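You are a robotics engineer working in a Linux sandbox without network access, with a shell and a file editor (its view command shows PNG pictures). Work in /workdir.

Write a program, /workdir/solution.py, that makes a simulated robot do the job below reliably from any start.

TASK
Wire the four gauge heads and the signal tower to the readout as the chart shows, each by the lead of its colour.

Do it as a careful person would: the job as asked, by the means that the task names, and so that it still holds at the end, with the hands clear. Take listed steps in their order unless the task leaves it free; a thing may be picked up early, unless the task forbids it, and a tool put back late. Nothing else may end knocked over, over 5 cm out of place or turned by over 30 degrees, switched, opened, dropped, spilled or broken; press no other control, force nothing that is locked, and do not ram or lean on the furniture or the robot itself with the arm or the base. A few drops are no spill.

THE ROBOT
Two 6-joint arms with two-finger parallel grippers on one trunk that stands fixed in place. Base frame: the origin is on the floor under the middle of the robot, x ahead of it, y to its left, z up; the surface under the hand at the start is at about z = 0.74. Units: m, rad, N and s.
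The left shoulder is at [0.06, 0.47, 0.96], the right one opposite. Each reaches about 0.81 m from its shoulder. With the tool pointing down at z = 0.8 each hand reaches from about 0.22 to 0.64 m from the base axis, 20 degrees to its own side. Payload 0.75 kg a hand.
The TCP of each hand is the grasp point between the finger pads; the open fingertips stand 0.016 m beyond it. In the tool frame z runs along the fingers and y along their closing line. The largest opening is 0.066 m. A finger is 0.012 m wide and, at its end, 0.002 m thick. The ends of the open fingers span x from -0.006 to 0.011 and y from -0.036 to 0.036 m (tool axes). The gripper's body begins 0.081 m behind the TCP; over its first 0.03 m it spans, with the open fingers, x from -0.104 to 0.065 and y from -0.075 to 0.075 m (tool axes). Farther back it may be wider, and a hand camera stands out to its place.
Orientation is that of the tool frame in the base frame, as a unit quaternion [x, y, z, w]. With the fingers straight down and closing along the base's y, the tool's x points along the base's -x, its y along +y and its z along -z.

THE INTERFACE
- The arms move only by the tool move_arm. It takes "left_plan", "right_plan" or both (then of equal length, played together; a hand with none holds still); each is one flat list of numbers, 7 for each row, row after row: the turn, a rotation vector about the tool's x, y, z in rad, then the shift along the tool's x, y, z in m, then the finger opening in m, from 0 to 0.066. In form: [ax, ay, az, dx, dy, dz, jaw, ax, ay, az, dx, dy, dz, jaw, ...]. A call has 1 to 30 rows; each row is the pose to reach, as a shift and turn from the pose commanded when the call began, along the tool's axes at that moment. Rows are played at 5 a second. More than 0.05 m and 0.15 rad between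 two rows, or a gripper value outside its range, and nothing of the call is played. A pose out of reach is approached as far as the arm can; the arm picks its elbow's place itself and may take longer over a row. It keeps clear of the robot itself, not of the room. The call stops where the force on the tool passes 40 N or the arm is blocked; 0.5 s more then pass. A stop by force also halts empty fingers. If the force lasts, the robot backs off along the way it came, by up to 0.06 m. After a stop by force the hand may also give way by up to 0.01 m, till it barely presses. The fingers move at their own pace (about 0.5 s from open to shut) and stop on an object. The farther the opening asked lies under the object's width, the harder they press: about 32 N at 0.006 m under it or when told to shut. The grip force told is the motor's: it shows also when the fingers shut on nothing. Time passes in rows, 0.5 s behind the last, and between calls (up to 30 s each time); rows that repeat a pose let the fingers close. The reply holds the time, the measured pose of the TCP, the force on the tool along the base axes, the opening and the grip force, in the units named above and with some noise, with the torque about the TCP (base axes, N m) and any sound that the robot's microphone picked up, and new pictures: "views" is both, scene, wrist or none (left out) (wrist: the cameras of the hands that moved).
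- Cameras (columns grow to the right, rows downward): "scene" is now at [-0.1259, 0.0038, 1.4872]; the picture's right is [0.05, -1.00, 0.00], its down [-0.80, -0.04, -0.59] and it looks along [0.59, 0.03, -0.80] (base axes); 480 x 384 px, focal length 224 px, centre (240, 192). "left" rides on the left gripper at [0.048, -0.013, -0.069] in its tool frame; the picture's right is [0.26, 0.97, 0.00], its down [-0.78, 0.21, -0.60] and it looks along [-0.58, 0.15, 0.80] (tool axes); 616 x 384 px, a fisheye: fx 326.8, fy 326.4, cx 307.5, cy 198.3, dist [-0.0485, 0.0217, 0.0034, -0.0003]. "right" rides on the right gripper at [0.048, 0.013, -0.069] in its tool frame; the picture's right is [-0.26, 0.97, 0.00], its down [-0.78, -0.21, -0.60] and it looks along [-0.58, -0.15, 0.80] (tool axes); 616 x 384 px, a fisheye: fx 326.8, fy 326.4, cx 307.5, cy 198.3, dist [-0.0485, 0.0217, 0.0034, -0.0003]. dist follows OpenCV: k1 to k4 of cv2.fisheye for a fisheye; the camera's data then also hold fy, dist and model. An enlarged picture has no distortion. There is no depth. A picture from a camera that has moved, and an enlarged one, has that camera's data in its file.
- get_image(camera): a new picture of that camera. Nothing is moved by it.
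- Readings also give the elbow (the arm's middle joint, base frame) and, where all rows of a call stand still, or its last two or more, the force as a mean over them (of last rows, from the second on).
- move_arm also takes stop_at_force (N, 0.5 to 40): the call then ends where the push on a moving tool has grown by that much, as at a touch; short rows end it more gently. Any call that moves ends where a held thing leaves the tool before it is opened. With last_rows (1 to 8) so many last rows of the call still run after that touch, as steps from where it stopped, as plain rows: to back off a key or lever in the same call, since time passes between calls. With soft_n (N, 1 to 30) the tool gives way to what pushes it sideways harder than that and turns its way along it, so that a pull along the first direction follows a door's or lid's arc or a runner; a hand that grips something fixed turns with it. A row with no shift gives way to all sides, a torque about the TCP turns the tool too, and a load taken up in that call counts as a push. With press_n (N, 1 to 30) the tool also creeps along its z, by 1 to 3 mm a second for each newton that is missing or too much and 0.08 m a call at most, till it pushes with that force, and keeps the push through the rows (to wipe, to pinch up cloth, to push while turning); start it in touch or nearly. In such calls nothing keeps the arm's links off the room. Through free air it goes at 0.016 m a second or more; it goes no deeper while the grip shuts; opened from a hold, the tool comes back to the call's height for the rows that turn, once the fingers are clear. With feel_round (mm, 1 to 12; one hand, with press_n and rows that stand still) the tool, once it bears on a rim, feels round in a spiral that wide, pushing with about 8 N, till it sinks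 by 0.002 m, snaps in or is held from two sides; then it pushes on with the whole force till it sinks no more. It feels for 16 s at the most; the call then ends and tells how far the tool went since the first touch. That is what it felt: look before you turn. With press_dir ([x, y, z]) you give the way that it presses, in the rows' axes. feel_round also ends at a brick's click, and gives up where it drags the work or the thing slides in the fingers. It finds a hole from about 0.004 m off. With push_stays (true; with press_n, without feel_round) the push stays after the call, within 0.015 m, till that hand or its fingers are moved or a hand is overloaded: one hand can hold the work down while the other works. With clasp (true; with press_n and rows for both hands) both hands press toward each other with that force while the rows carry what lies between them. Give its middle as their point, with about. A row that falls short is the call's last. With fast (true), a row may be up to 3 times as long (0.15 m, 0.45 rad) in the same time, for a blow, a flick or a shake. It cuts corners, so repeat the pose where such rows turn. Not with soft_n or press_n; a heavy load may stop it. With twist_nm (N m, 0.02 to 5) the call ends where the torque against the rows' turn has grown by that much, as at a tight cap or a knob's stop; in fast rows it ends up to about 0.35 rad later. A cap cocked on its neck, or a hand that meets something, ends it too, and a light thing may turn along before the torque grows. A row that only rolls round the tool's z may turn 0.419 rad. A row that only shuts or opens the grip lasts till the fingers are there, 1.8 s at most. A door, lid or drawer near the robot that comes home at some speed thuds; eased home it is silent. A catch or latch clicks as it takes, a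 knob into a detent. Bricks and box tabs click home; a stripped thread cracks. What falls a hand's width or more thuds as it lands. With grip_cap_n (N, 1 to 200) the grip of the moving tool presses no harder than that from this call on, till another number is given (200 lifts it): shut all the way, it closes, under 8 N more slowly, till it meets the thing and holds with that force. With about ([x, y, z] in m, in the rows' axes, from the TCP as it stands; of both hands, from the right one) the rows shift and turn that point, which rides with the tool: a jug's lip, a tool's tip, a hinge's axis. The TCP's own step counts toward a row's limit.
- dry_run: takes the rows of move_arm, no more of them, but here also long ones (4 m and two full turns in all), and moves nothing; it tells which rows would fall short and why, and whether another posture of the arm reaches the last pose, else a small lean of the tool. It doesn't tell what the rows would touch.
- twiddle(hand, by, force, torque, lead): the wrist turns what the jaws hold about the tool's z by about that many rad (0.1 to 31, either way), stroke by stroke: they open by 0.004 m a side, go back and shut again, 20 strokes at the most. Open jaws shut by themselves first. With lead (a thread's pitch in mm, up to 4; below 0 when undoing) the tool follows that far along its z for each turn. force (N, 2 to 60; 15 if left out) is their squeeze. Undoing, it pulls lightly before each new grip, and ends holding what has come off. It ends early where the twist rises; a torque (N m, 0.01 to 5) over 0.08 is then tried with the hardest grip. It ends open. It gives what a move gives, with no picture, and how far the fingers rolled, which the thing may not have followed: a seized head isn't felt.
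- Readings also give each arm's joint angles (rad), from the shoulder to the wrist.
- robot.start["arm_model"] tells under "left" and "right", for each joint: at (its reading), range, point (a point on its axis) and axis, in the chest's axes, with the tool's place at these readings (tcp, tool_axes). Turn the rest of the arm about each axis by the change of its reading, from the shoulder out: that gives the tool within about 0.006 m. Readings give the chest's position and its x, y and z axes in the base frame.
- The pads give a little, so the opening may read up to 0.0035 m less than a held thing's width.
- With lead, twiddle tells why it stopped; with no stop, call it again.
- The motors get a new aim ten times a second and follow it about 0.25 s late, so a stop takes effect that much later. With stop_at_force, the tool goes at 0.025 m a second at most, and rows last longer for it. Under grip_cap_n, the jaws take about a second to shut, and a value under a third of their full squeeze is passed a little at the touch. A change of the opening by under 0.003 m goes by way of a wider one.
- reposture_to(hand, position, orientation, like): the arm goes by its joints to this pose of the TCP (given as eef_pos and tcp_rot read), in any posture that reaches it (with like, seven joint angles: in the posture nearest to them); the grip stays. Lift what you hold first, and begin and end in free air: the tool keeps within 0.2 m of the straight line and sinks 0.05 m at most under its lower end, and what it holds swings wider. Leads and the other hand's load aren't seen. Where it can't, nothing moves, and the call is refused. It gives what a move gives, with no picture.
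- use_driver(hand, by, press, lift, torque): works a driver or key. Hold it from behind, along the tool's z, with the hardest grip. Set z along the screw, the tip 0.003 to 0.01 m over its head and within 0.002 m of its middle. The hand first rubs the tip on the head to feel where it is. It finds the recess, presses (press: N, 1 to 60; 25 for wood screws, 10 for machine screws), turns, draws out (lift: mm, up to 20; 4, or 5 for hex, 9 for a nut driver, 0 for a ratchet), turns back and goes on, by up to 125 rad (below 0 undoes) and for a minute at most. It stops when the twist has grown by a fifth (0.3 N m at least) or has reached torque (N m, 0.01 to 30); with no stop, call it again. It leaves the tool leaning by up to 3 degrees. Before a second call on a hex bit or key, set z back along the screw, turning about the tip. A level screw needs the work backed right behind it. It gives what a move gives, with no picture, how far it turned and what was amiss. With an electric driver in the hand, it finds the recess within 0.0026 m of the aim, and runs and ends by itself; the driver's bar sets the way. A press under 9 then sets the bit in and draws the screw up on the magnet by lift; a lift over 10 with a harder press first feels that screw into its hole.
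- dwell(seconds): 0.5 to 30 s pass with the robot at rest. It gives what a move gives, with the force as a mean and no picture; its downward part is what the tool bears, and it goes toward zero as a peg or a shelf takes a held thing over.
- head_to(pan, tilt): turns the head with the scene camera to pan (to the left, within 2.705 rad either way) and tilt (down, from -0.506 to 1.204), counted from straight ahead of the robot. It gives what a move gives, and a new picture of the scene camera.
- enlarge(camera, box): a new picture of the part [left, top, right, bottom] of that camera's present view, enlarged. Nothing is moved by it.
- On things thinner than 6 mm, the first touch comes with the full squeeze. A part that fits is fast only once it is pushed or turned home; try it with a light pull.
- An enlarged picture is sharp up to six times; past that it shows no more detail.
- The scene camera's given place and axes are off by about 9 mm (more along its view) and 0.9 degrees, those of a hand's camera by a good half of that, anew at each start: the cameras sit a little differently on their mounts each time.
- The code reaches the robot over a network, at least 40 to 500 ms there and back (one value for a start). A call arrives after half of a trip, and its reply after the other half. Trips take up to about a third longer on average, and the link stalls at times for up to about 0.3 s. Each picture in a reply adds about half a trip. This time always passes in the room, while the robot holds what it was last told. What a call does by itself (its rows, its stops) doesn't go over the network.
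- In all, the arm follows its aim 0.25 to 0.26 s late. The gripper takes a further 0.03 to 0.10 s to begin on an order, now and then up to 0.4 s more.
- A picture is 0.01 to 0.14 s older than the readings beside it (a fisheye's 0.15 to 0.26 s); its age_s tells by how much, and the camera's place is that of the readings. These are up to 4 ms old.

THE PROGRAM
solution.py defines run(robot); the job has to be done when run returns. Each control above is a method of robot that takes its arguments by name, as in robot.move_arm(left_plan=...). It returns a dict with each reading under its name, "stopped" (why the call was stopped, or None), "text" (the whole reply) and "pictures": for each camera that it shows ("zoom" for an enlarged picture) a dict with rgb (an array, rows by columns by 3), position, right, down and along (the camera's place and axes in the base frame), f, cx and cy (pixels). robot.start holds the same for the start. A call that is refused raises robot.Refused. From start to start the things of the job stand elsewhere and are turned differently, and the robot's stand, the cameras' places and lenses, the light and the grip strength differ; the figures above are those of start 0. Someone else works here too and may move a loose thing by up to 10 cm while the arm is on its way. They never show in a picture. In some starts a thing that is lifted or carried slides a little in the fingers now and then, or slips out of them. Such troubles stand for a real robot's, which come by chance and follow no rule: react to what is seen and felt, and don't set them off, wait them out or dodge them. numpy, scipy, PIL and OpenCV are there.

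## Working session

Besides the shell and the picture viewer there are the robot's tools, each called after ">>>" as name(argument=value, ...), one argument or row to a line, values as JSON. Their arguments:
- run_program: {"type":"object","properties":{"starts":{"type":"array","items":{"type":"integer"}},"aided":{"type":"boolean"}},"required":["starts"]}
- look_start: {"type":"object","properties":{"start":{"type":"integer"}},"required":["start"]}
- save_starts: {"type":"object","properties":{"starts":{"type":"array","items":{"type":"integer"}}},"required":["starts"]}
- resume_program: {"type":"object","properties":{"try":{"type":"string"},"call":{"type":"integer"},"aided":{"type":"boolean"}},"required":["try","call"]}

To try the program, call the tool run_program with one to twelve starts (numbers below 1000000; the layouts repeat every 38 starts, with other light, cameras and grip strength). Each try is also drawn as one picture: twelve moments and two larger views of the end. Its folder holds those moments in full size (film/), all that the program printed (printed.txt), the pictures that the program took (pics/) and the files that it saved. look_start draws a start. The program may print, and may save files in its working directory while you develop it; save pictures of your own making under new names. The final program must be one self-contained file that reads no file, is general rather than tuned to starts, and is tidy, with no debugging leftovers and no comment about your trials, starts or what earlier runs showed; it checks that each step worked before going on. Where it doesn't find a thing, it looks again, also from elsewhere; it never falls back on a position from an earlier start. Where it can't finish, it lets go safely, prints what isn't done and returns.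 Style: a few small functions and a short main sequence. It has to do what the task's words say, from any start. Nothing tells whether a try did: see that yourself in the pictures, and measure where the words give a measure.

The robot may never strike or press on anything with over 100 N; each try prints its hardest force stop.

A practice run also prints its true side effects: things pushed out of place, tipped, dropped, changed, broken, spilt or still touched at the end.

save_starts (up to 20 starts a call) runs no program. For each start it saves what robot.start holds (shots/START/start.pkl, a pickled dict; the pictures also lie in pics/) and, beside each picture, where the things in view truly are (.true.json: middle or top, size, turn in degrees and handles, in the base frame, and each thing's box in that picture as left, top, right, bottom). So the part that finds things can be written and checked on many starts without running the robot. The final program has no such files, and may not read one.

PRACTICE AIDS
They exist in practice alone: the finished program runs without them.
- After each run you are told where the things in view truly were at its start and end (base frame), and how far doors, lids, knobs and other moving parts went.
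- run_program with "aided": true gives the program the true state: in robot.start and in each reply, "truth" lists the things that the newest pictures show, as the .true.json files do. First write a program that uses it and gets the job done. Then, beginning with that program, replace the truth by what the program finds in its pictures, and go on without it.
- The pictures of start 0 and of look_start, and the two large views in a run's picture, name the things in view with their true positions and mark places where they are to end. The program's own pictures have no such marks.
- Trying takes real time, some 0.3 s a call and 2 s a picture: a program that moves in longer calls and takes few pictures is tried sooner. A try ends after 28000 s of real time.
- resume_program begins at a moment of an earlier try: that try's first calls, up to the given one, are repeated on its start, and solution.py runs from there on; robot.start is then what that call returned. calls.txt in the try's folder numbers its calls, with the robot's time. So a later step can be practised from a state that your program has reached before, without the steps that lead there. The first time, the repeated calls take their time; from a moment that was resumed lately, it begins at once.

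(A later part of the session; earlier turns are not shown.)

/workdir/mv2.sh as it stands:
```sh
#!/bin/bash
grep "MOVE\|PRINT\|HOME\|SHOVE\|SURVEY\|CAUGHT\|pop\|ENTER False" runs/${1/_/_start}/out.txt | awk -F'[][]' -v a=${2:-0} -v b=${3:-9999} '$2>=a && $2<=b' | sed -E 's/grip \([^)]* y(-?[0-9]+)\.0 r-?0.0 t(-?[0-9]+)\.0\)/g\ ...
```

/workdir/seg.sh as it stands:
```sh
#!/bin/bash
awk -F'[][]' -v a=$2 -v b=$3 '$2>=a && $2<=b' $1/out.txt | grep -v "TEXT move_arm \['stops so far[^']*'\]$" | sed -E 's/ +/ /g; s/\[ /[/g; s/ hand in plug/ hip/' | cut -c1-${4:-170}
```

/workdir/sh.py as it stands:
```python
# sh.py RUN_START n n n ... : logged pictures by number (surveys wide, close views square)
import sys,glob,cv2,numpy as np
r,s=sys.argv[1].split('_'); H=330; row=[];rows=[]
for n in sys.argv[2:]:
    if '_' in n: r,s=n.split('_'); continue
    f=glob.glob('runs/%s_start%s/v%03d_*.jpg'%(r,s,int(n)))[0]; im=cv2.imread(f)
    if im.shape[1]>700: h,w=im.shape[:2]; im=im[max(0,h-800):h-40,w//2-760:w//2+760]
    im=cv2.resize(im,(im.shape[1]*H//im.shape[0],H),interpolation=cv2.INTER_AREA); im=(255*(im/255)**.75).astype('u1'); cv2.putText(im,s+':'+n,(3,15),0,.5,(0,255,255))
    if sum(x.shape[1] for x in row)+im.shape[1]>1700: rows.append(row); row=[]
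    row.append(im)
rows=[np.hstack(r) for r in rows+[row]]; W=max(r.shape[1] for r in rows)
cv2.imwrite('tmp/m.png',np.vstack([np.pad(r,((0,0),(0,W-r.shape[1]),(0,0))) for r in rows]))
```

```bash
cd /workdir; ./mv2.sh 033_110 | cut -c1-190 | head -70
```

```text
[63] v002  right black (443 -91 y81) g-0,23 connect (557 -25 y9.7) costs 0.8 0.0 0.3 tangle 0.00
[82] HOME black 1 right (-0.8 -0.3 -0.7 y0.0 r-0.3 t-0.3) True 1 [-13.7, -7.8, 2.5]
[95] v011  right black (401 -78 y61) g-0,23 connect (533 -348 y1.8) costs 1.6 0.0 0.0 tangle 0.03
x [121] HOME black 2 right (-0.8 0.1 0.4 y-0.8 r0.6 t-0.8) True 1 [-11.9, -1.0, 2.0]
[134] v025  right green (296 -131 y124) g-0,23 connect (521 -137 y5.3) costs 1.0 0.0 0.0 tangle 0.01
[154] HOME green 2 right (0.2 -0.0 -0.8 y-0.3 r0.2 t-0.5) True 2 [-12.1, -3.6, 1.9]
[167] v034  right green (261 -153 y120) g-0,23 connect (549 19 y9.6 r16) costs 1.7 0.0 0.2 tangle 0.01
[187] HOME green 1 right (1.7 -0.8 -0.7 y0.1 r15 t-0.4) True 2 [-12.5, -3.7, 0.8]
[200] v043  left red (362 192 y120 r8.0) g-0,23 connect (542 65 y9.7) costs 1.1 0.1 0.0 tangle 0.01
[220] HOME red 1 left (1.1 0.7 -0.3 y0.3 r0.0 t0.1) True 2 [-13.5, 2.7, 3.4]
[233] v052  left red (400 215 y120) g-0,15 hand_over (400 90 y90) costs 5.0 0.4 0.0 tangle 0.01
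[258] v056  right red (391 90 y118 r-8.0) g-0,23 connect (530 -255 y7.1) costs 1.8 0.1 0.0 tangle 0.01
[277] HOME red 2 right (-0.7 -0.3 0.0 y-0.1 r0.5 t-0.7) True 1 [-11.5, -2.7, 4.7]
[290] v065  left yellow (409 276 y-110) g-0,23 connect (526 155 y9.7) costs 0.7 0.0 0.0 tangle 0.00
[310] HOME yellow 1 left (0.0 0.7 -0.5 y-0.0 r0.4) True 2 [-8.6, -1.8, 0.3]
[323] v074  left yellow (486 263 y-19 r8.0) g-0,23 connect (508 296 y5.6) costs 1.1 0.1 0.0 tangle 0.07
[342] HOME yellow 2 left (0.9 0.7 -0.4 y0.4 r-0.2 t-0.3) True 1 [-10.5, 1.6, 3.8]
[355] v083  left blue (345 109 y106 r8.0) g-0,23 connect (534 110 y9.3) costs 1.1 0.1 0.0 tangle 0.02
[376] HOME blue 1 left (1.8 1.3 -1.0 y-0.1 r0.4 t-0.5) True 3 [-15.7, 1.5, 3.7]
[389] v092  left blue (303 95 y105 r8.0) g-0,23 connect (644 388 y-36) costs 2.3 0.1 0.0 tangle 0.03
[404] blue plug cannot be pushed in as it is held.
[419] v097  left blue (304 84 y115 r16) g-0,23 connect (644 388 y-36) costs 5.3 0.4 0.0 tangle 0.13
[440] socket for the blue plug is not where it was.
[451] v110  left blue (596 439 742 y-73) g-0,23 tug (570 525 y-73) costs 5.9 0.0 0.0 tangle 0.90
[483] fingers missed the blue cable.
[496] v111  left blue (598 427 742 y-65) g-0,23 tug (560 509 y-65) costs 8.6 0.0 0.0 tangle 1.11
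[528] fingers missed the blue cable.
[541] v112  left blue (605 419 y126 r-8.0) g180,23 hand_over (430 390 y90) costs 10 1.1 0.0 tangle 0.55
[566] blue plug does not lie as it seemed to.
[577] v114  left blue (601 411 y123) g180,29 hand_over (430 390 y90) costs 16 1.3 0.0 tangle 0.71
[600] blue plug does not lie as it seemed to.
[611] v116  left blue (618 393 y-52) g-0,29 connect (644 388 y-36) costs 7.6 0.3 0.3 tangle 0.41
[614] blue plug does not lie as it seemed to.
[625] v118  left blue (618 392 y-54) g-0,29 connect (644 388 y-36) costs 10 0.3 0.3 tangle 0.42
[650] blue plug does not lie as it seemed to.
[661] v120  left blue (588 443 742 y-79) g-0,23 tug (571 531 y-79) costs 11 0.0 0.0 tangle 0.42
[691] fingers missed the blue cable.
[704] v121  left blue (616 393 y-52) g-0,29 hand_over (460 390 y-60) costs 11 0.3 0.0 tangle 0.34
[729] blue plug does not lie as it seemed to.
[740] v123  left blue (616 394 y-52) g-0,23 connect (644 388 y-36) costs 12 0.1 0.0 tangle 0.38
[781] HOME blue 2 left (-0.3 -0.1 0.2 y-0.0 r0.1 t-0.5) True 1 [-12.2, 5.5, 2.5]
[794] v132 
```

```bash
cd /workdir; python3 sh.py 033_110 92 96 97 100 101 102 105 108 110 116 123 132; ./seg.sh runs/033_start110 419 451 200 | cut -c1-200
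```

```text
[419] SURVEY v097_survey.jpg done 9 plugs 1 t 1229
[419] MOVE left blue (304.9 84.9 747.3 y115.0 r16.0 t-0.0) grip (-20.0 0.0 -4.4 y-0.0 r0.0 t23.0) connect (644.0 388.1 770.0 y-36.5 r0.0 t-0.0) costs 5.3 0.4 0.0 tangle 0.13
[420] go l 21 (323.5 71.5 786.4 y115.0 r16.0 t23.0) err [0.2 -0.8 -3.1] F [-0.5, -0.1, 0.8] 0.0257 
[421] go l 1 (319.8 69.8 772.0 y115.0 r16.0 t23.0) err [1.2 -0.8 0.5] F [1.0, -1.6, 1.8] 0.0257 
[422] plug v098_blue.jpg (300.4 88.2 748.8 y109.0 r-0.2 t-4.2) d (4.9 2.7 1.5 y-5.9 r-0.2 t-4.2) f 0.62 hip (-26.5 -13.2 21.7 y7.1 r15.1 t27.2)
[423] go l 1 (310.1 71.4 763.3 y107.8 r15.7 t18.7) err [-2.6 2.6 -8.3] F [3.5, -5.4, -1.9] 0.0257 
[424] plug v099_blue.jpg (299.8 88.3 747.7 y111.3 r0.0 t-6.8) d (0.3 0.5 -1.1 y2.3 r0.1 t-2.7) f 0.68 hip (-16.8 -1.9 5.3 y-1.7 r15.8 t27.1)
[425] go l 1 (308.3 70.9 755.4 y109.3 r15.9 t15.9) err [-1.7 0.3 -2.6] F [4.1, -6.0, -1.5] 0.0257 
[426] go l 1 (307.1 69.8 750.2 y109.3 r15.9 t15.9) err [-0.2 -1.8 2.2] F [-2.7, 3.0, 0.8] 0.0257 
[427] go l 1 (306.4 69.2 747.4 y109.3 r15.9 t15.9) err [1. -0.2 2.9] F [-1.2, 1.2, 0.4] 0.0257 
[429] go l 2 (314.7 77.1 784.1 y109.3 r15.9 t15.9) err [-1.9 2.2 -1. ] F [2.2, -3.4, -1.7] 0.0139 
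[430] plug v100_blue.jpg (304.2 97.9 781.1 y109.5 r15.9 t-1.2) d (0.5 1.4 -4.4 y0.2 r-0.0 t5.3) f 0.69 hip (-20.4 -1.3 1.9 y-0.2 r-0.0 t17.7)
[432] go l 32 (605.1 415.2 771.9 y-36.7 r-0.0 t17.7) err [-3.1 -23.3 1.6] F [-0.5, -3.8, 3.5] 0.0129 
[433] plug v101_blue.jpg (619.3 380.1 766.5 y-37.1 r-1.0 t-6.4) d (0.5 0.1 -5.3 y1.0 r0.1 t-7.0) f 0.67 hip (-21.7 -1.1 4.6 y-1.2 r0.1 t24.7)
[433] ring2 v102_ring.jpg (642.3 386.6 769.2 y-36.5 r0.0 t-0.0) d (-0.5 -2.1 -0.8 y0.0 r0.0 t-0.0) f 0.07
[433] ring2 v103_ring.jpg (641.5 386.9 769.2 y-37.0 r0.0 t-0.0) d (-1.4 -2.4 -0.8 y-0.5 r0.0 t-0.0) f 0.08
[434] go l 1 (600.1 410.5 774.6 y-37.7 r0.1 t24.7) err [-3.1 -16.6 -1.6] F [4.0, -3.2, -1.0] 0.0129 
[435] plug v104_blue.jpg (614.9 381.5 768.4 y-37.5 r-0.8 t0.2) d (0.1 0.0 -0.1 y-0.0 r-0.0 t-0.1) f 0.70 hip (-21.8 -1.1 4.7 y-1.2 r0.1 t24.7)
[435] ring2 v105_ring.jpg (643.8 390.6 769.1 y-36.5 r0.0 t-0.0) d (-1.7 1.9 -0.9 y-0.0 r0.0 t-0.0) f 0.12
[435] ring2 v106_ring.jpg (653.4 391.4 769.4 y-43.1 r0.0 t-0.0) d (5.5 8.3 -0.6 y-6.6 r0.0 t-0.0) f 0.12
[436] go l 1 (595.8 405.0 774.7 y-37.7 r0.1 t24.7) err [-2.1 -10.3 -0.9] F [3.2, -2.0, -0.6] 0.0129 
[437] plug v107_blue.jpg (611.7 382.4 769.2 y-37.1 r-0.7 t0.1) d (-0.1 -0.1 -0.0 y-0.1 r-0.0 t-0.1) f 0.70 hip (-21.7 -1.1 4.7 y-1.1 r0.1 t24.9)
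[437] ring2 v108_ring.jpg (643.2 385.5 770.5 y-36.5 r0.0 t-0.0) d (0.9 -2.5 0.5 y-0.0 r0.0 t-0.0) f 0.07
[437] ring2 v109_ring.jpg (651.9 391.8 769.0 y-42.3 r0.0 t-0.0) d (4.1 7.7 -1.0 y-5.8 r0.0 t-0.0) f 0.15
[438] go l 2 (605.1 415.2 771.9 y-36.7 r-0.0 t17.7) err [-5.3 -20.7 -0.3] F [-7.8, -4.7, 5.5] 0.0131 
[439] go l 1 (599.8 394.5 771.6 y-38.0 r-1.4 t17.9) err [-1.3 -3.8 -0.1] F [2.1, -2.0, 1.2] 0.0131 
[440] PRINT Looking again: the socket for the blue plug is not where it was.
[441] go l 2 (590.1 402.0 803.8 y-37.8 r-2.0 t18.0) err [-5.5 -6.3 -13. ] F [5.2, 0.1, -2.8] 0.0291 
[442] go l 12 (280.0 500.0 1030.0 y-0.0 r0.0 t0.0) err [-2.2 1.1 -3.7] F [3.4, 1.4, 0.9] 0.0291 
[451] SURVEY v110_survey.jpg done 9 plugs 0 t 1340
```

View /workdir/tmp/m.png

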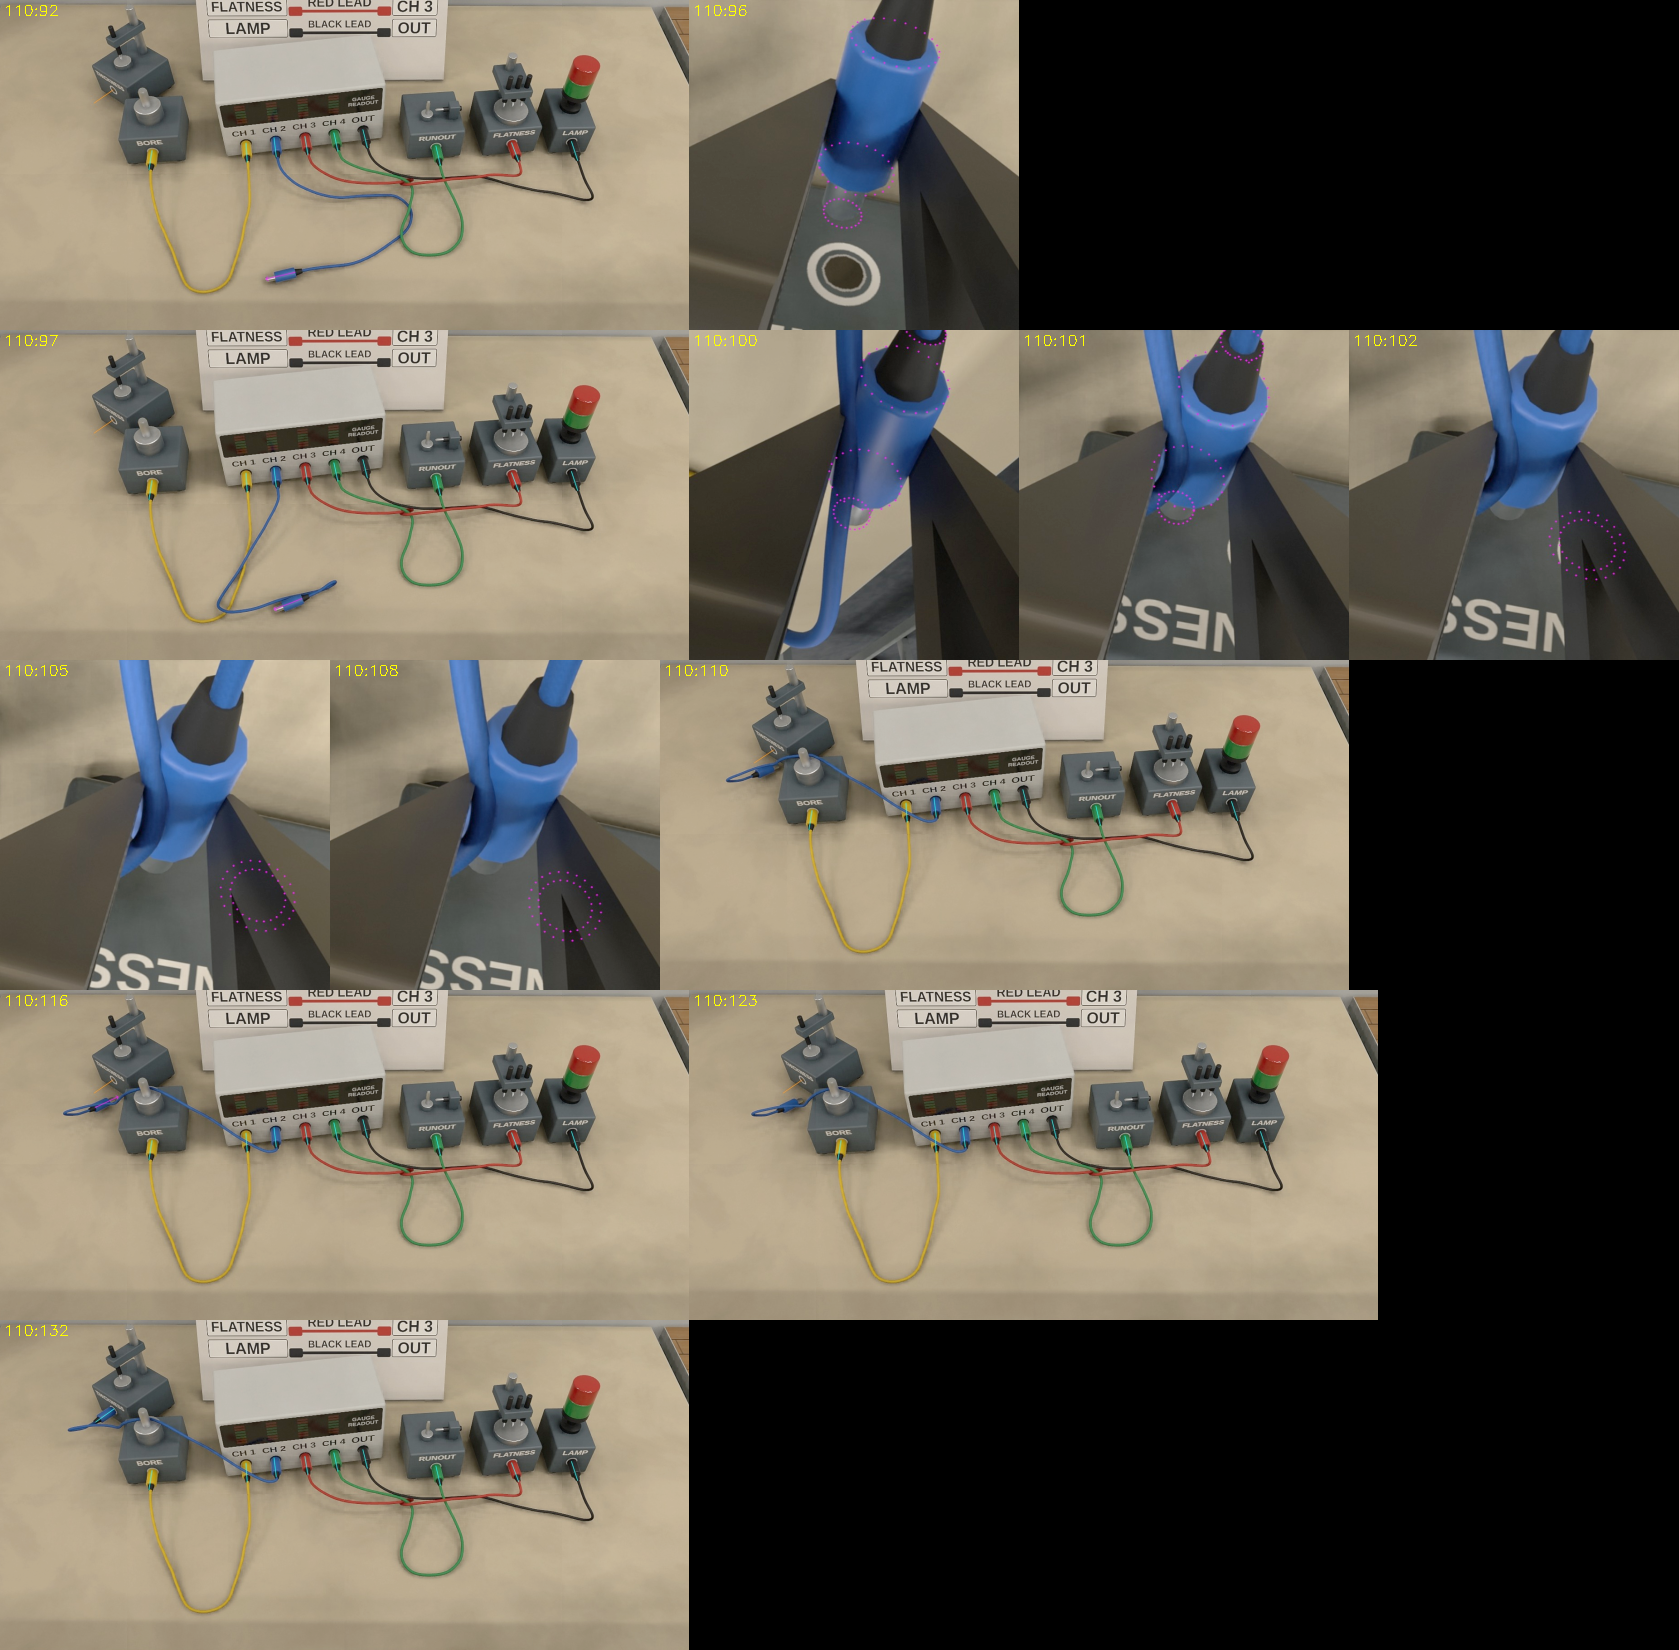

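```bash
cd /workdir; ./seg.sh runs/033_start110 389 410 200 | cut -c1-200; ./mv2.sh 033_140 | cut -c1-170 | grep -B2 -A2 "click\|reach" | head -50
```

```text
[389] SURVEY v092_survey.jpg done 9 plugs 1 t 1027
[389] MOVE left blue (303.4 95.6 747.3 y105.3 r8.0 t-0.0) grip (-20.0 0.0 -4.4 y-0.0 r0.0 t23.0) connect (644.0 388.1 770.0 y-36.6 r0.0 t-0.0) costs 2.3 0.1 0.0 tangle 0.03
[390] go l 19 (314.1 77.8 787.6 y105.3 r8.0 t23.0) err [1.9 -1.5 0.8] F [0.7, -0.8, 0.9] 0.0269 
[391] go l 1 (312.1 77.3 772.7 y105.3 r8.0 t23.0) err [1.5 0. 0.4] F [0.5, -0.4, 1.3] 0.0269 
[392] plug v093_blue.jpg (298.4 100.0 747.0 y105.7 r-0.0 t1.4) d (5.6 3.6 -0.3 y0.4 r-0.0 t1.4) f 0.74 hip (-25.4 -8.4 26.7 y-0.4 r7.6 t21.6)
[393] go l 1 (305.7 81.0 760.0 y105.9 r8.0 t24.4) err [-0.2 -0.4 1.1] F [1.1, -0.7, 0.8] 0.0269 
[394] plug v094_blue.jpg (298.4 99.9 747.3 y105.7 r-0.0 t1.0) d (-0.1 0.1 0.3 y0.0 r0.0 t-0.4) f 0.76 hip (-20.3 -1.7 14.1 y0.3 r7.6 t23.3)
[395] go l 1 (304.6 80.8 752.5 y105.8 r8.0 t24.0) err [0.8 0.5 -0.8] F [0.4, -1.5, 0.9] 0.0269 
[396] go l 1 (303.8 80.7 747.1 y105.8 r8.0 t24.0) err [1.1 1.1 0.4] F [1.4, -1.5, 1.0] 0.0269 
[397] go l 1 (303.3 80.6 743.4 y105.8 r8.0 t24.0) err [1.5 1.2 1.9] F [2.3, -2.8, 11.0] 0.0265 
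[399] go l 2 (308.7 81.5 782.2 y105.8 r8.0 t24.0) err [-2.4 1.7 -5.3] F [0.2, 0.0, -1.7] 0.0143 
[400] plug v095_blue.jpg (300.8 100.1 782.4 y106.7 r7.7 t18.7) d (-2.1 1.4 0.3 y0.9 r-0.1 t16.8) f 0.65 hip (-18.5 -1.1 0.6 y-0.9 r-0.1 t6.2)
[402] go l 31 (606.8 414.3 770.6 y-37.5 r-0.1 t6.2) err [-3.4 -3.3 -3.2] F [1.3, -0.5, 1.4] 0.0138 
[403] plug v096_blue.jpg (618.6 401.2 768.1 y-35.8 r-0.8 t1.3) d (-0.5 0.1 1.2 y0.5 r-0.0 t1.3) f 0.65 hip (-18.1 -1.0 -0.2 y-1.4 r-0.2 t4.9)
[404] go l 1 (606.8 414.3 770.6 y-37.5 r-0.1 t6.2) err [-1.1 -1.7 0.5] F [-6.0, 0.2, 0.4] 0.0138 
[404] PRINT Looking again: the blue plug cannot be pushed in as it is held.
[406] go l 33 (308.1 76.2 745.0 y105.3 r8.0 t23.0) err [2.8 -3.5 5.5] F [-1.5, 1.4, 6.9] 0.0138 
[407] go l 1 (310.9 72.6 750.5 y104.7 r7.3 t22.6) err [0. 0.1 0.1] F [-0.4, 1.1, 2.5] 0.0138 
[409] go l 2 (319.2 61.3 782.5 y104.5 r6.8 t22.8) err [-0.2 3.2 -3.3] F [-3.9, 5.9, 0.2] 0.0298 
[410] go l 20 (280.0 500.0 1030.0 y-0.0 r0.0 t0.0) err [-1.8 1.6 -1.4] F [2.9, -0.3, 1.7] 0.0298 
[159] v013  right black (456 -190 y25) g-0,15 connect (655 -301 y-40) costs 3.8 0.5 1.9 tangle 0.04
x [191] HOME black 2 right (-1.1 -0.6 -3.3 y-0.5 r-1.1 t-0.5) False 3 [-11.3, 9.1, 6.0]
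[192] black plug did not click.
[206] v027  right black (459 -178 y64 r-8.0) g-0,23 connect (651 -303 y-37 r-8.0) costs 6.0 1.1 2.5 tangle 0.00
x x [241] HOME black 2 right (-0.1 -0.6 0.8 y-0.2 r-8.3 t-0.3) True 2 [-13.8, 4.3, 2.2]
[258] v046  right green (305 -196 y95) g-0,23 connect (481 -189 y-6.1) costs 0.7 0.0 0.0 tangle 0.00
[260] right arm fell short (out of reach).
[274] v047  right green (266 -201 y95) g-0,23 connect (481 -189 y-6.1) costs 2.4 0.0 0.0 tangle 0.00
[276] right arm fell short (out of reach).
[289] v048  right green (304 -196 y96) g-0,23 hand_over (370 -240 y90) costs 3.5 0.0 0.0 tangle 0.00
[314] v052  right green (370 -242 y91) g-0,29 connect (481 -189 y-6.1) costs 3.1 0.3 0.3 tangle 0.00
```

```bash
cd /workdir; for s in 49 73 122; do echo == $s; ./mv2.sh 033_$s | cut -c1-170 | grep -B2 -v "HOME\|connect\|hand_over\|^\[[0-9]*\] v[0-9]* $" | head -24; done
```

```text
== 49
[64] v003 [64] SHOVE black (689 -247 y1.4) -> (684 -277 y1.4) 2 steps (3.1 1.8 -10 y30 r0.0 t45) trouble blue 0.0+0.0>0.0 yellow 0.0+0.2>0.2 green 0.0+0.2>0.2 r
[93] v004  right black (507 -103 y88) g-0,23 connect (683 -281 y4.4 r16) costs 1.6 0.0 0.1 tangle 0.03
[114] HOME black 2 right (-0.7 1.5 -4.3 y-0.6 r16 t-1.1) False 3 [-23.2, -3.3, 4.8]
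[115] black plug did not click.
[129] v013  right black (458 -106 y91) g-0,23 connect (559 24 y-4.6 r24) costs 2.2 0.0 1.1 tangle 0.03
[149] HOME black 1 right (-2.1 1.7 -3.8 y0.8 r23 t-0.2) False 2 [-11.8, 0.3, 2.2]
[150] black plug did not click.
--
[321] v062  left red (473 279 y97) g-0,23 connect (566 116 y-4.5) costs 3.2 0.0 0.0 tangle 0.20
[341] HOME red 1 left (-0.1 0.3 -1.0 y0.3 r0.6 t-0.4) True 2 [-11.9, 3.9, 2.1]
[354] v071  left red (522 240 742 y91 r-24) g-0,23 tug (469 194 y91) costs 6.9 1.2 0.0 tangle 0.13
--
x [429] HOME red 2 right (-0.7 0.0 -0.1 y-0.5 r0.2 t-0.6) True 2 [-12.1, -1.1, 2.0]
[442] v090  left yellow (496 360 y-105) g-0,23 connect (616 301 y5.5 r-16) costs 0.7 0.0 0.1 tangle 0.00
[452] fingers do not hold the yellow plug.
== 73
[161] v029  right green (339 -236 y106) g-0,23 connect (521 -26 y0.9) costs 3.7 0.0 0.0 tangle 0.21
[181] HOME green 1 right (0.5 0.2 -0.4 y0.8 r-0.2 t-0.4) True 2 [-9.5, 0.5, 0.9]
[194] v038 [194] SHOVE black (490 -364 770 y-30) -> (488 -398 770 y-7.7) 1 steps (-5.0 0.0 -10 y-0.0) trouble blue 0.1+0.0>0.0 yellow 0.1+0.0>0.0 green 0.0+0.0>0
--
[300] HOME red 2 right (-0.7 0.1 0.0 y-0.9 r0.8 t-0.8) True 1 [-11.1, -2.3, 3.6]
[313] v064  left yellow (402 243 y-66) g-0,23 connect (519 111 y0.9) costs 0.8 0.0 0.0 tangle 0.01
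[323] fingers do not hold the yellow plug.
[338] v067  left yellow (402 240 y-67) g-0,23 hand_over (400 120 y-60) costs 3.8 0.0 0.0 tangle 0.02
[363] v071  left yellow (395 123 y-62) g-0,23 connect (519 111 y0.9) costs 2.0 0.0 0.0 tangle 0.00
[375] left arm fell short (stopped in row 14 (left hand): the held thing left the tool; the commanded pose is now the measured one).
[389] v075  left yellow (456 266 y-32 r8.0) g-0,15 connect (501 226 y2.7) costs 2.4 0.5 0.4 tangle 0.02
[401] left arm fell short (stopped in row 9 (left hand): the held thing left the tool; the commanded pose is now the measured one).
[415] v079  left yellow (455 117 y-33) g-0,29 connect (519 111 y0.9) costs 3.4 0.3 0.3 tangle 0.00
[438] HOME yellow 1 left (-0.2 0.2 -0.1 y0.0 r0.1 t-0.6) True 2 [-11.2, 2.2, 2.1]
[451] v091  left yellow (427 253 742 y-7.8) g-0,23 tug (358 263 y-7.8) costs 3.9 0.0 0.0 tangle 0.23
== 122
[64] v003 [64] SHOVE blue (647 203 y27) -> (628 241 y12) 2 steps (3.5 0.0 -10 y-0.0 r0.0 t45) trouble blue 0.0+30.0>0.1 yellow 0.0+0.7>0.7 green 0.0+0.0>0.0 red
[97] v004 [97] SHOVE red (464 -396 y1.8) -> (489 -381 y1.8) 4 steps (-5.0 0.0 -10 y-0.0) trouble blue 0.5+0.2>0.2 yellow 0.0+0.9>0.9 green 0.0+0.0>0.0 red 0.6+0
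[139] v005 [139] SHOVE black (588 -393 y-10) -> (605 -445 y12) 2 steps (-2.8 0.0 -10 y-0.0 r0.0 t12) trouble blue 0.5+0.2>0.2 yellow 0.0+0.8>0.8 green 0.0+0.0>0.
--
[232] v024  right green (407 -283 y77) g-0,23 connect (494 -280 y0.6) costs 2.6 0.0 0.0 tangle 0.16
[254] HOME green 2 right (-1.1 0.2 0.3 y0.2 r-0.6 t-0.6) True 1 [-11.7, -1.5, 3.9]
[267] v033  right green (357 -327 742 y35 r8.0) g-0,23 tug (300 -368 y35 r16) costs 5.4 0.1 1.0 tangle 0.69
--
[353] HOME red 1 right (0.6 0.5 -0.1 y0.1 r-0.2 t-0.4) True 3 [-17.5, -4.0, 3.0]
[366] v057  right red (478 22 y79 r-16) g-0,23 connect (487 -379 y3.1) costs 3.1 0.4 0.0 tangle 0.08
[376] fingers do not hold the red plug.
[391] v060  right red (465 -23 742 y72) g-0,23 tug (418 -75 y72) costs 5.6 0.0 0.0 tangle 0.10
--
[434] HOME red 2 right (-0.6 -0.5 -0.1 y0.0 r-0.3 t-0.2) True 1 [-13.0, -0.9, 2.8]
[447] v070  left yellow (412 93 y-56) g-0,23 connect (541 9.2 y-0.3 r-8.0) costs 0.7 0.0 0.0 tangle 0.00
[458] PRINT Looking again: out of the left arm's reach.
--
[528] HOME yellow 2 left (0.7 -0.4 -1.2 y-0.1 r0.5 t-0.6) True 2 [-14.1, 0.6, 3.6]
[541] v092  right blue (320 5.9 y83) g-0,23 connect (541 -36 y0.6) costs 1.3 0.0 0.0 tangle 0.03
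[557] blue plug cannot be pushed in as it is held.
```

```bash
cd /workdir; ./seg.sh runs/033_start49 103 115 200 | cut -c1-170;  ./seg.sh runs/033_start49 140 150 200 | cut -c1-170; echo; ./seg.sh runs/033_start140 258 261 400 | cut -c1-400; echo;  ./seg.sh runs/033_start122 455 458 200 | cut -c1-170; ./seg.sh runs/033_start122 548 557 200 | cut -c1-170; python3 sh.py 033_49 8 11 12 20 21 033_122 73 95 96
```

```text
[103] go r 2 (506.3 -119.3 783.1 y88.1 r-0.0 t20.1) err [-3.8 -3. -12.2] F [0.7, 0.0, -3.2] 0.0138 
[104] plug v007_black.jpg (503.8 -103.9 772.7 y87.9 r1.2 t-0.0) d (-1.8 -0.7 -1.3 y-0.3 r0.0 t4.0) f 0.75 hip (-18.4 0.6 -1.8 y0.3 r0.0 t19.0)
[105] go r 21 (638.6 -283.8 768.4 y4.7 r16.0 t19.1) err [-4.1 0.9 -0.7] F [-4.9, -1.4, 1.8] 0.0138 
[106] plug v008_black.jpg (654.5 -282.0 767.6 y4.4 r16.1 t-1.5) d (1.6 -0.0 -1.6 y0.1 r0.0 t-1.1) f 0.83 hip (-20.0 0.7 -0.5 y0.1 r0.0 t20.1)
[106] ring2 v009_ring.jpg (684.7 -280.3 769.2 y4.4 r0.0 t-0.0) d (0.8 0.9 -0.8 y-0.0 r0.0 t-0.0) f 1.00
[106] ring2 v010_ring.jpg (684.8 -280.3 769.1 y4.5 r0.0 t-0.0) d (1.0 1.0 -0.9 y0.0 r0.0 t-0.0) f 1.00
[107] go r 1 (640.8 -283.5 769.5 y4.5 r16.0 t20.1) err [-1. 0.8 -0.2] F [-2.8, -1.2, 0.7] 0.0138 
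[108] plug v011_black.jpg (659.8 -282.0 769.4 y4.3 r16.1 t-0.4) d (0.0 0.0 -0.1 y0.0 r0.0 t-0.1) f 0.82 hip (-20.0 0.6 -0.5 y0.1 r0.0 t20.2)
[108] ring2 v012_ring.jpg (685.1 -280.5 768.9 y4.4 r0.0 t-0.0) d (0.4 -0.2 -0.3 y-0.0 r0.0 t-0.0) f 0.85
[109] go r 1 (645.2 -283.4 769.2 y4.5 r16.0 t20.2) err [-1.5 1.8 0.9] F [-4.7, -1.0, 0.2] 0.0138 
[110] go r 1 (649.1 -283.1 769.2 y4.5 r16.0 t20.2) err [-0.9 0.6 -0.2] F [-6.7, -1.3, 0.9] 0.0138 
[111] go r 6 (660.1 -282.2 769.2 y4.5 r16.0 t20.2) err [-0.8 0.7 -1.1] F [-9.6, -2.1, 3.7] 0.0138 
[111] ENTER True (-5.8 0.1 -0.6 y-0.3 r16.1 t-0.4)
[112] go r 2 (665.0 -281.1 768.2 y4.2 r16.1 t19.8) err [-2.8 0.9 -3. ] F [-22.3, -3.9, 5.9] 0.0138 push 7
[113] go r 2 (665.0 -281.1 768.2 y4.2 r16.1 t19.8) err [-2.1 1.1 -3.2] F [-22.9, -3.9, 4.4] 0.0138 push 10
[114] go r 2 (665.0 -281.1 768.2 y4.2 r16.1 t19.8) err [-0.9 1.3 -3.4] F [-23.2, -3.3, 4.8] 0.0138 push 12
[114] HOME black 2 right (-0.7 1.5 -4.3 y-0.6 r16.3 t-1.1) False 3 [-23.2, -3.3, 4.8]
[115] go r 2 (638.1 -283.3 768.6 y4.5 r16.0 t20.2) err [-1.2 2.2 -4.5] F [6.7, 0.7, -1.7] 0.0138 
[115] PRINT Looking again: the black plug did not click.
[140] plug v016_black.jpg (458.2 -104.0 780.8 y88.8 r1.0 t0.3) d (-1.2 -0.7 1.0 y-0.9 r0.0 t4.3) f 0.78 hip (-19.1 0.4 -4.0 y0.9 r0.0 t18.7)
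[141] go r 16 (513.3 30.1 766.6 y-3.5 r24.0 t19.1) err [-0.6 0.9 -0.1] F [-3.9, -5.2, 0.7] 0.0138 
[142] plug v017_black.jpg (531.8 27.6 769.7 y-4.2 r23.5 t-0.1) d (0.1 0.1 -0.2 y0.5 r0.0 t-0.1) f 0.73 hip (-19.3 0.5 -3.8 y0.4 r0.0 t18.8)
[142] ring1 v018_ring.jpg (560.0 24.8 769.8 y-4.8 r0.0 t-0.0) d (0.7 0.5 -0.2 y-0.2 r0.0 t-0.0) f 0.89
[142] ring1 v019_ring.jpg (560.0 24.8 769.8 y-4.8 r0.0 t-0.0) d (0.8 0.5 -0.2 y-0.3 r0.0 t-0.0) f 0.89
[143] go r 1 (516.9 29.8 767.2 y-4.3 r24.0 t19.0) err [0.2 2.9 4.1] F [-5.0, -4.4, 0.9] 0.0138 
[144] plug v020_black.jpg (536.2 29.1 774.6 y-4.6 r24.5 t0.4) d (0.0 -0.0 0.1 y0.0 r-0.0 t0.2) f 0.74 hip (-19.3 0.5 -3.8 y0.4 r0.0 t18.6)
[144] ring1 v021_ring.jpg (559.9 24.8 769.9 y-4.6 r0.0 t-0.0) d (-0.0 -0.1 0.1 y0.2 r0.0 t-0.0) f 0.78
[145] go r 1 (520.9 29.4 767.3 y-4.2 r24.0 t18.8) err [-0.8 0.5 0.4] F [-4.8, -5.6, 2.3] 0.0138 
[146] go r 1 (524.9 29.0 767.3 y-4.2 r24.0 t18.8) err [0.3 -0.8 0.1] F [-5.6, -5.1, 1.4] 0.0138 
[147] go r 6 (535.8 28.1 767.3 y-4.2 r24.0 t18.8) err [-3.7 0.7 -0.4] F [-8.8, -8.0, 2.9] 0.0138 
[147] ENTER True (-8.7 -0.1 0.1 y0.3 r23.6 t-0.2)
[148] go r 2 (540.8 28.1 766.9 y-3.9 r23.7 t18.6) err [-2.6 1.5 -2.9] F [-16.2, -7.9, 5.4] 0.0138 push 7
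[149] go r 2 (540.8 28.1 766.9 y-3.9 r23.7 t18.6) err [-2. 1.7 -4. ] F [-11.8, 0.3, 2.2] 0.0138 push 10
[149] HOME black 1 right (-2.1 1.7 -3.8 y0.8 r23.5 t-0.2) False 2 [-11.8, 0.3, 2.2]
[150] go r 2 (514.0 30.5 766.7 y-4.2 r24.0 t18.8) err [-4.1 -2.1 -9. ] F [6.8, 8.0, -3.1] 0.0138 
[150] PRINT Looking again: the black plug did not click.

[258] SURVEY v046_survey.jpg done 2 plugs 8 t 890
[258] HEADS black (652.4 -306.4 771.4 y-37.4 r0.0 t-0.0) 0.76; red (476.3 -310.5 770.0 y-25.7 r0.0 t-0.0) 0.99;
[258] MOVE right green (305.0 -196.5 747.3 y95.0 r0.0 t-0.0) grip (-20.0 0.0 -4.4 y-0.0 r0.0 t23.0) connect (481.4 -189.8 770.0 y-6.1 r0.0 t-0.0) costs 0.7 0.0 0.0 tangle 0.00
[260] TEXT move_arm ['right hand out of reach, approached as far as the arm can: row 9 (row 9: the arm is stretched; short by 0.01 m and 0.07 rad)']
[260] PRINT Looking again: the right arm fell short (out of reach).
[261] go r 2 (544.0 -250.6 957.6 y159.0 r42.8 t-13.1) err [-18.7 -5.7 3. ] F [-1.7, -0.6, -3.7] 0.0296 

[455] go l 1 (404.2 107.4 742.3 y-56.9 r-0.0 t24.5) err [-0.9 0.3 0.5] F [-4.9, 6.2, 7.1] 0.0289 
[457] go l 2 (403.6 108.3 782.3 y-56.9 r-0.0 t24.5) err [-1.6 0.9 -12.2] F [0.7, -1.5, -3.1] 0.0139 
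[458] plug v073_yellow.jpg (412.6 93.7 774.3 y-57.9 r0.1 t17.7) d (-1.3 0.5 -0.4 y-0.7 r0.1 t17.2) f 0.67 hip (-19.0 -0.7 1.7 y0.7 r0.1 t5.8)
[458] PRINT Looking again: out of the left arm's reach.
[548] go r 1 (318.8 -6.6 742.4 y82.0 r0.0 t24.9) err [-1.5 2. 0.8] F [-1.9, -3.2, 1.6] 0.0296 
[549] go r 1 (318.8 -6.5 737.9 y82.0 r0.0 t24.9) err [1.2 0.5 0.8] F [-1.8, -2.6, 1.0] 0.0296 
[551] go r 2 (318.6 -7.8 777.9 y82.0 r0.0 t24.9) err [-3.7 -4.2 -7. ] F [2.1, 4.0, -2.0] 0.0139 
[552] plug v095_blue.jpg (318.3 5.9 777.0 y82.4 r0.6 t0.9) d (-1.7 -0.9 1.6 y0.3 r-0.0 t0.3) f 0.69 hip (-18.3 1.0 -5.9 y-0.3 r-0.0 t22.7)
[553] go r 17 (496.2 -36.2 764.1 y0.2 r-0.0 t22.7) err [-1.1 0.3 0.5] F [-0.5, -0.5, 0.8] 0.0139 
[554] plug v096_blue.jpg (513.3 -36.7 771.4 y0.6 r0.0 t4.6) d (-0.2 -0.1 0.9 y-0.1 r0.0 t4.7) f 0.72 hip (-18.6 1.0 -5.3 y-0.2 r-0.0 t18.0)
[554] ring1 v097_ring.jpg (543.6 -34.5 768.9 y0.5 r0.0 t-0.0) d (2.2 2.2 -1.1 y-0.1 r0.0 t-0.0) f 0.46
[554] ring1 v098_ring.jpg (544.5 -34.6 768.5 y0.1 r0.0 t-0.0) d (3.0 2.1 -1.5 y-0.5 r0.0 t-0.0) f 0.46
[555] go r 1 (501.0 -34.5 764.2 y0.3 r-0.0 t18.0) err [-0.6 -2.1 -0.1] F [-5.2, -4.7, 1.2] 0.0139 
[556] plug v099_blue.jpg (519.1 -37.6 769.3 y-0.1 r0.2 t-0.1) d (0.0 -0.1 0.1 y-0.3 r0.0 t0.2) f 0.70 hip (-18.6 1.0 -5.3 y0.1 r-0.0 t17.8)
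[557] go r 1 (498.3 -33.9 763.0 y0.2 r-0.0 t22.7) err [-2.6 0.3 -7.3] F [5.7, 6.9, -2.5] 0.0139 
[557] PRINT Looking again: the blue plug cannot be pushed in as it is held.
```

View /workdir/tmp/m.png

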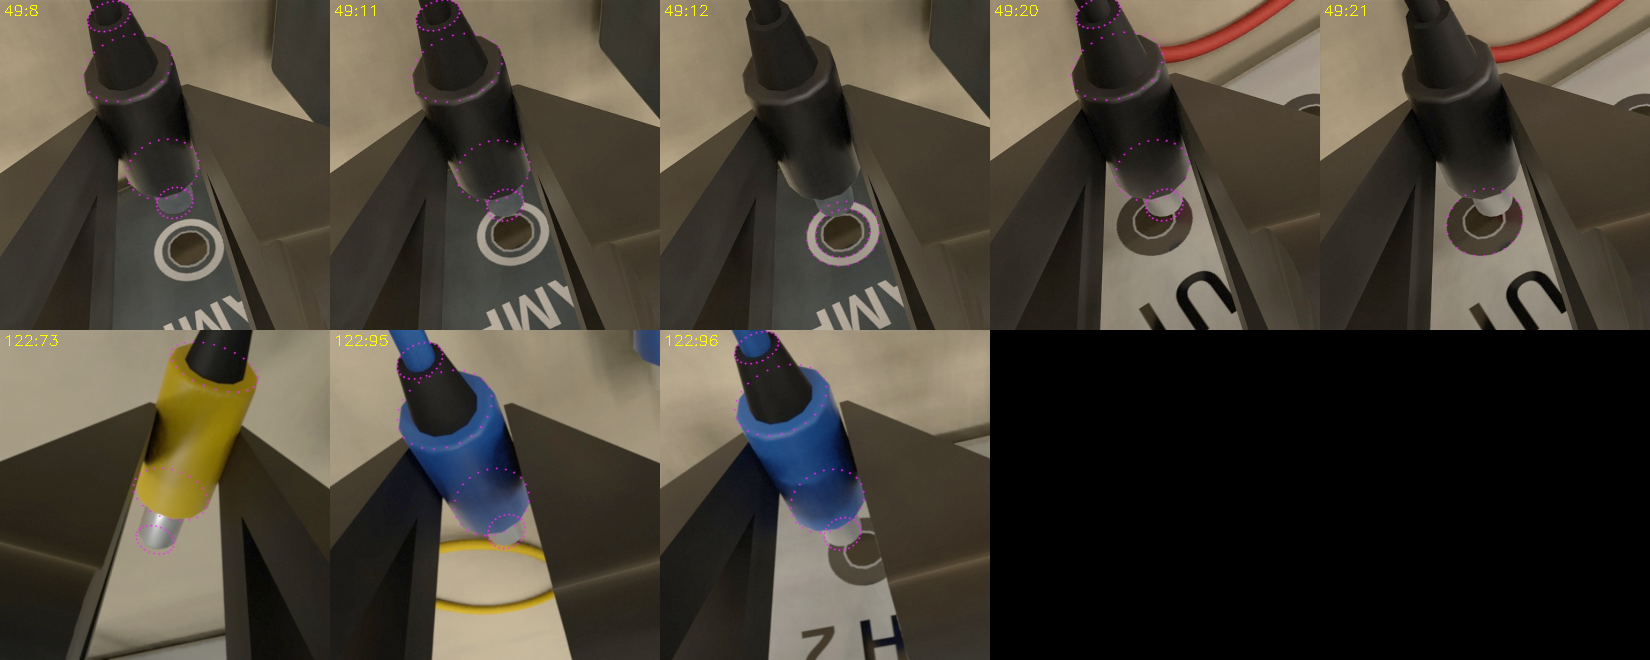

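```bash
cd /workdir; ./seg.sh runs/033_start140 238 292 420 | cut -c1-330; sed -n '241,246p;257,262p' runs/033_start140/calls.txt | cut -c1-200
```

```text
[238] go r 1 (625.3 -287.4 767.8 y-37.3 r-8.0 t24.6) err [0.4 0.4 3.5] F [-7.3, -2.7, 1.0] 0.0136 
[239] go r 6 (634.0 -294.1 767.8 y-37.3 r-8.0 t24.6) err [-2.2 4.3 0.3] F [-12.7, -4.4, 1.6] 0.0136 
[239] ENTER True (-9.3 0.1 0.7 y-0.1 r-8.1 t-0.4)
[240] go r 2 (639.2 -295.4 768.1 y-37.4 r-8.1 t24.1) err [-2.3 1.2 -0.2] F [-15.4, -1.0, 2.7] 0.0136 push 7
[241] TEXT move_arm ['heard: snap']
[241] go r 2 (639.2 -295.4 768.1 y-37.4 r-8.1 t24.1) err [-0.5 -0.5 0.1] F [-13.8, 4.3, 2.2] 0.0136 push 10
[241] HOME black 2 right (-0.1 -0.6 0.8 y-0.2 r-8.3 t-0.3) True 2 [-13.8, 4.3, 2.2]
[242] go r 1 (638.8 -295.9 768.2 y-37.5 r-8.3 t24.3) err [0.6 0.7 -0.3] F [3.4, 2.9, 3.9] 0.0136 
[244] go r 2 (630.7 -284.1 799.2 y-37.6 r-8.2 t24.2) err [-0.4 -0. -2.8] F [3.2, 1.7, -2.5] 0.0296 
[245] TEXT move_arm ['right hand out of reach, approached as far as the arm can: row 18 (row 18: the arm is stretched; short by 0.016 m and 0.087 rad)']
[246] go r 2 (573.3 -496.5 991.2 y31.9 r-37.2 t-42.8) err [-13. -1.6 -10.4] F [-0.1, 0.2, -2.9] 0.0296 
[247] TEXT move_arm ['right hand out of reach, approached as far as the arm can: row 11 (row 11: joint 5 at its end (1 is at the shoulder); short by 0.02 m and 0.14 rad)']
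[248] go r 2 (543.3 -576.2 1113.6 y54.8 r-2.1 t-91.9) err [-7.6 -9.6 4.8] F [3.9, 0.0, -1.1] 0.0296 
[249] go r 23 (280.0 -500.0 1030.0 y0.0 r-0.0 t0.0) err [212.2 -62.9 218.8] F [-12.0, 0.1, 1.3] 0.0296 
[258] SURVEY v046_survey.jpg done 2 plugs 8 t 890
[258] HEADS black (652.4 -306.4 771.4 y-37.4 r0.0 t-0.0) 0.76; red (476.3 -310.5 770.0 y-25.7 r0.0 t-0.0) 0.99;
[258] MOVE right green (305.0 -196.5 747.3 y95.0 r0.0 t-0.0) grip (-20.0 0.0 -4.4 y-0.0 r0.0 t23.0) connect (481.4 -189.8 770.0 y-6.1 r0.0 t-0.0) costs 0.7 0.0 0.0 tangle 0.00
[260] TEXT move_arm ['right hand out of reach, approached as far as the arm can: row 9 (row 9: the arm is stretched; short by 0.01 m and 0.07 rad)']
[260] PRINT Looking again: the right arm fell short (out of reach).
[261] go r 2 (544.0 -250.6 957.6 y159.0 r42.8 t-13.1) err [-18.7 -5.7 3. ] F [-1.7, -0.6, -3.7] 0.0296 
[263] go r 27 (280.0 -500.0 1030.0 y0.0 r-0.0 t0.0) err [202.6 -71.2 217.7] F [-4.1, -0.8, 3.2] 0.0296 
[264] TEXT move_arm ['right hand out of reach, approached as far as the arm can: row 1 (row 1: joint 2, 3 at its end (1 is at the shoulder); short by 0.014 m and 0.105 rad)']
[265] TEXT move_arm ['right hand out of reach, approached as far as the arm can: row 1 (row 1: joint 2, 3 at its end (1 is at the shoulder); short by 0.011 m and 0.087 rad)']
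[274] SURVEY v047_survey.jpg done 2 plugs 8 t 934
[274] HEADS black (652.4 -306.4 771.4 y-37.4 r0.0 t-0.0) 0.76; red (476.2 -310.5 770.0 y-25.9 r0.0 t-0.0) 1.00;
[274] MOVE right green (266.9 -201.1 747.3 y95.6 r0.0 t-0.0) grip (-20.0 0.0 -4.4 y-0.0 r0.0 t23.0) connect (481.4 -189.8 770.0 y-6.1 r0.0 t-0.0) costs 2.4 0.0 0.0 tangle 0.00
[276] TEXT move_arm ['right hand out of reach, approached as far as the arm can: row 9 (row 9: the arm is stretched; short by 0.021 m and 0.122 rad)']
[276] PRINT Looking again: the right arm fell short (out of reach).
[277] go r 2 (552.8 -276.4 1008.6 y169.1 r60.4 t-12.7) err [-15. -10.4 -13.4] F [5.0, 3.2, -0.9] 0.0296 
[279] go r 30 (280.0 -500.0 1030.0 y0.0 r-0.0 t0.0) err [-5.4 -0.5 -2.9] F [2.6, -0.3, 2.3] 0.0296 
[289] SURVEY v048_survey.jpg done 2 plugs 8 t 976
[289] HEADS black (652.4 -306.4 771.4 y-37.4 r0.0 t-0.0) 0.76; red (476.3 -310.5 770.0 y-25.9 r0.0 t-0.0) 1.00;
[289] MOVE right green (304.8 -196.5 747.3 y96.1 r0.0 t-0.0) grip (-20.0 0.0 -4.4 y-0.0 r0.0 t23.0) hand_over (370.0 -240.0 747.3 y90.0 r0.0 t-0.0) costs 3.5 0.0 0.0 tangle 0.00
[290] go r 22 (306.9 -216.3 788.0 y96.1 r0.0 t23.0) err [-2.8 -6.6 -4.7] F [0.7, -0.1, 2.0] 0.0296 
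[291] go r 1 (306.9 -216.3 773.0 y96.1 r0.0 t23.0) err [-1.7 -2.5 -1.7] F [-2.0, -2.3, 1.0] 0.0296 
[292] plug v049_green.jpg (303.5 -191.4 746.0 y95.8 r0.0 t1.1) d (5.2 0.7 -1.4 y-0.2 r0.0 t1.1) f 0.72 hip (-27.1 1.1 25.7 y0.2 r0.2 t21.4)
241 384.6 s move_arm
242 385.8 s move_arm
243 387.2 s move_arm
244 388.4 s move_arm
245 392.9 s move_arm
246 394.3 s move_arm
257 407.0 s enlarge
258 407.2 s enlarge
259 423.3 s move_arm
260 425.7 s move_arm
261 426.9 s move_arm
262 433.9 s move_arm
```

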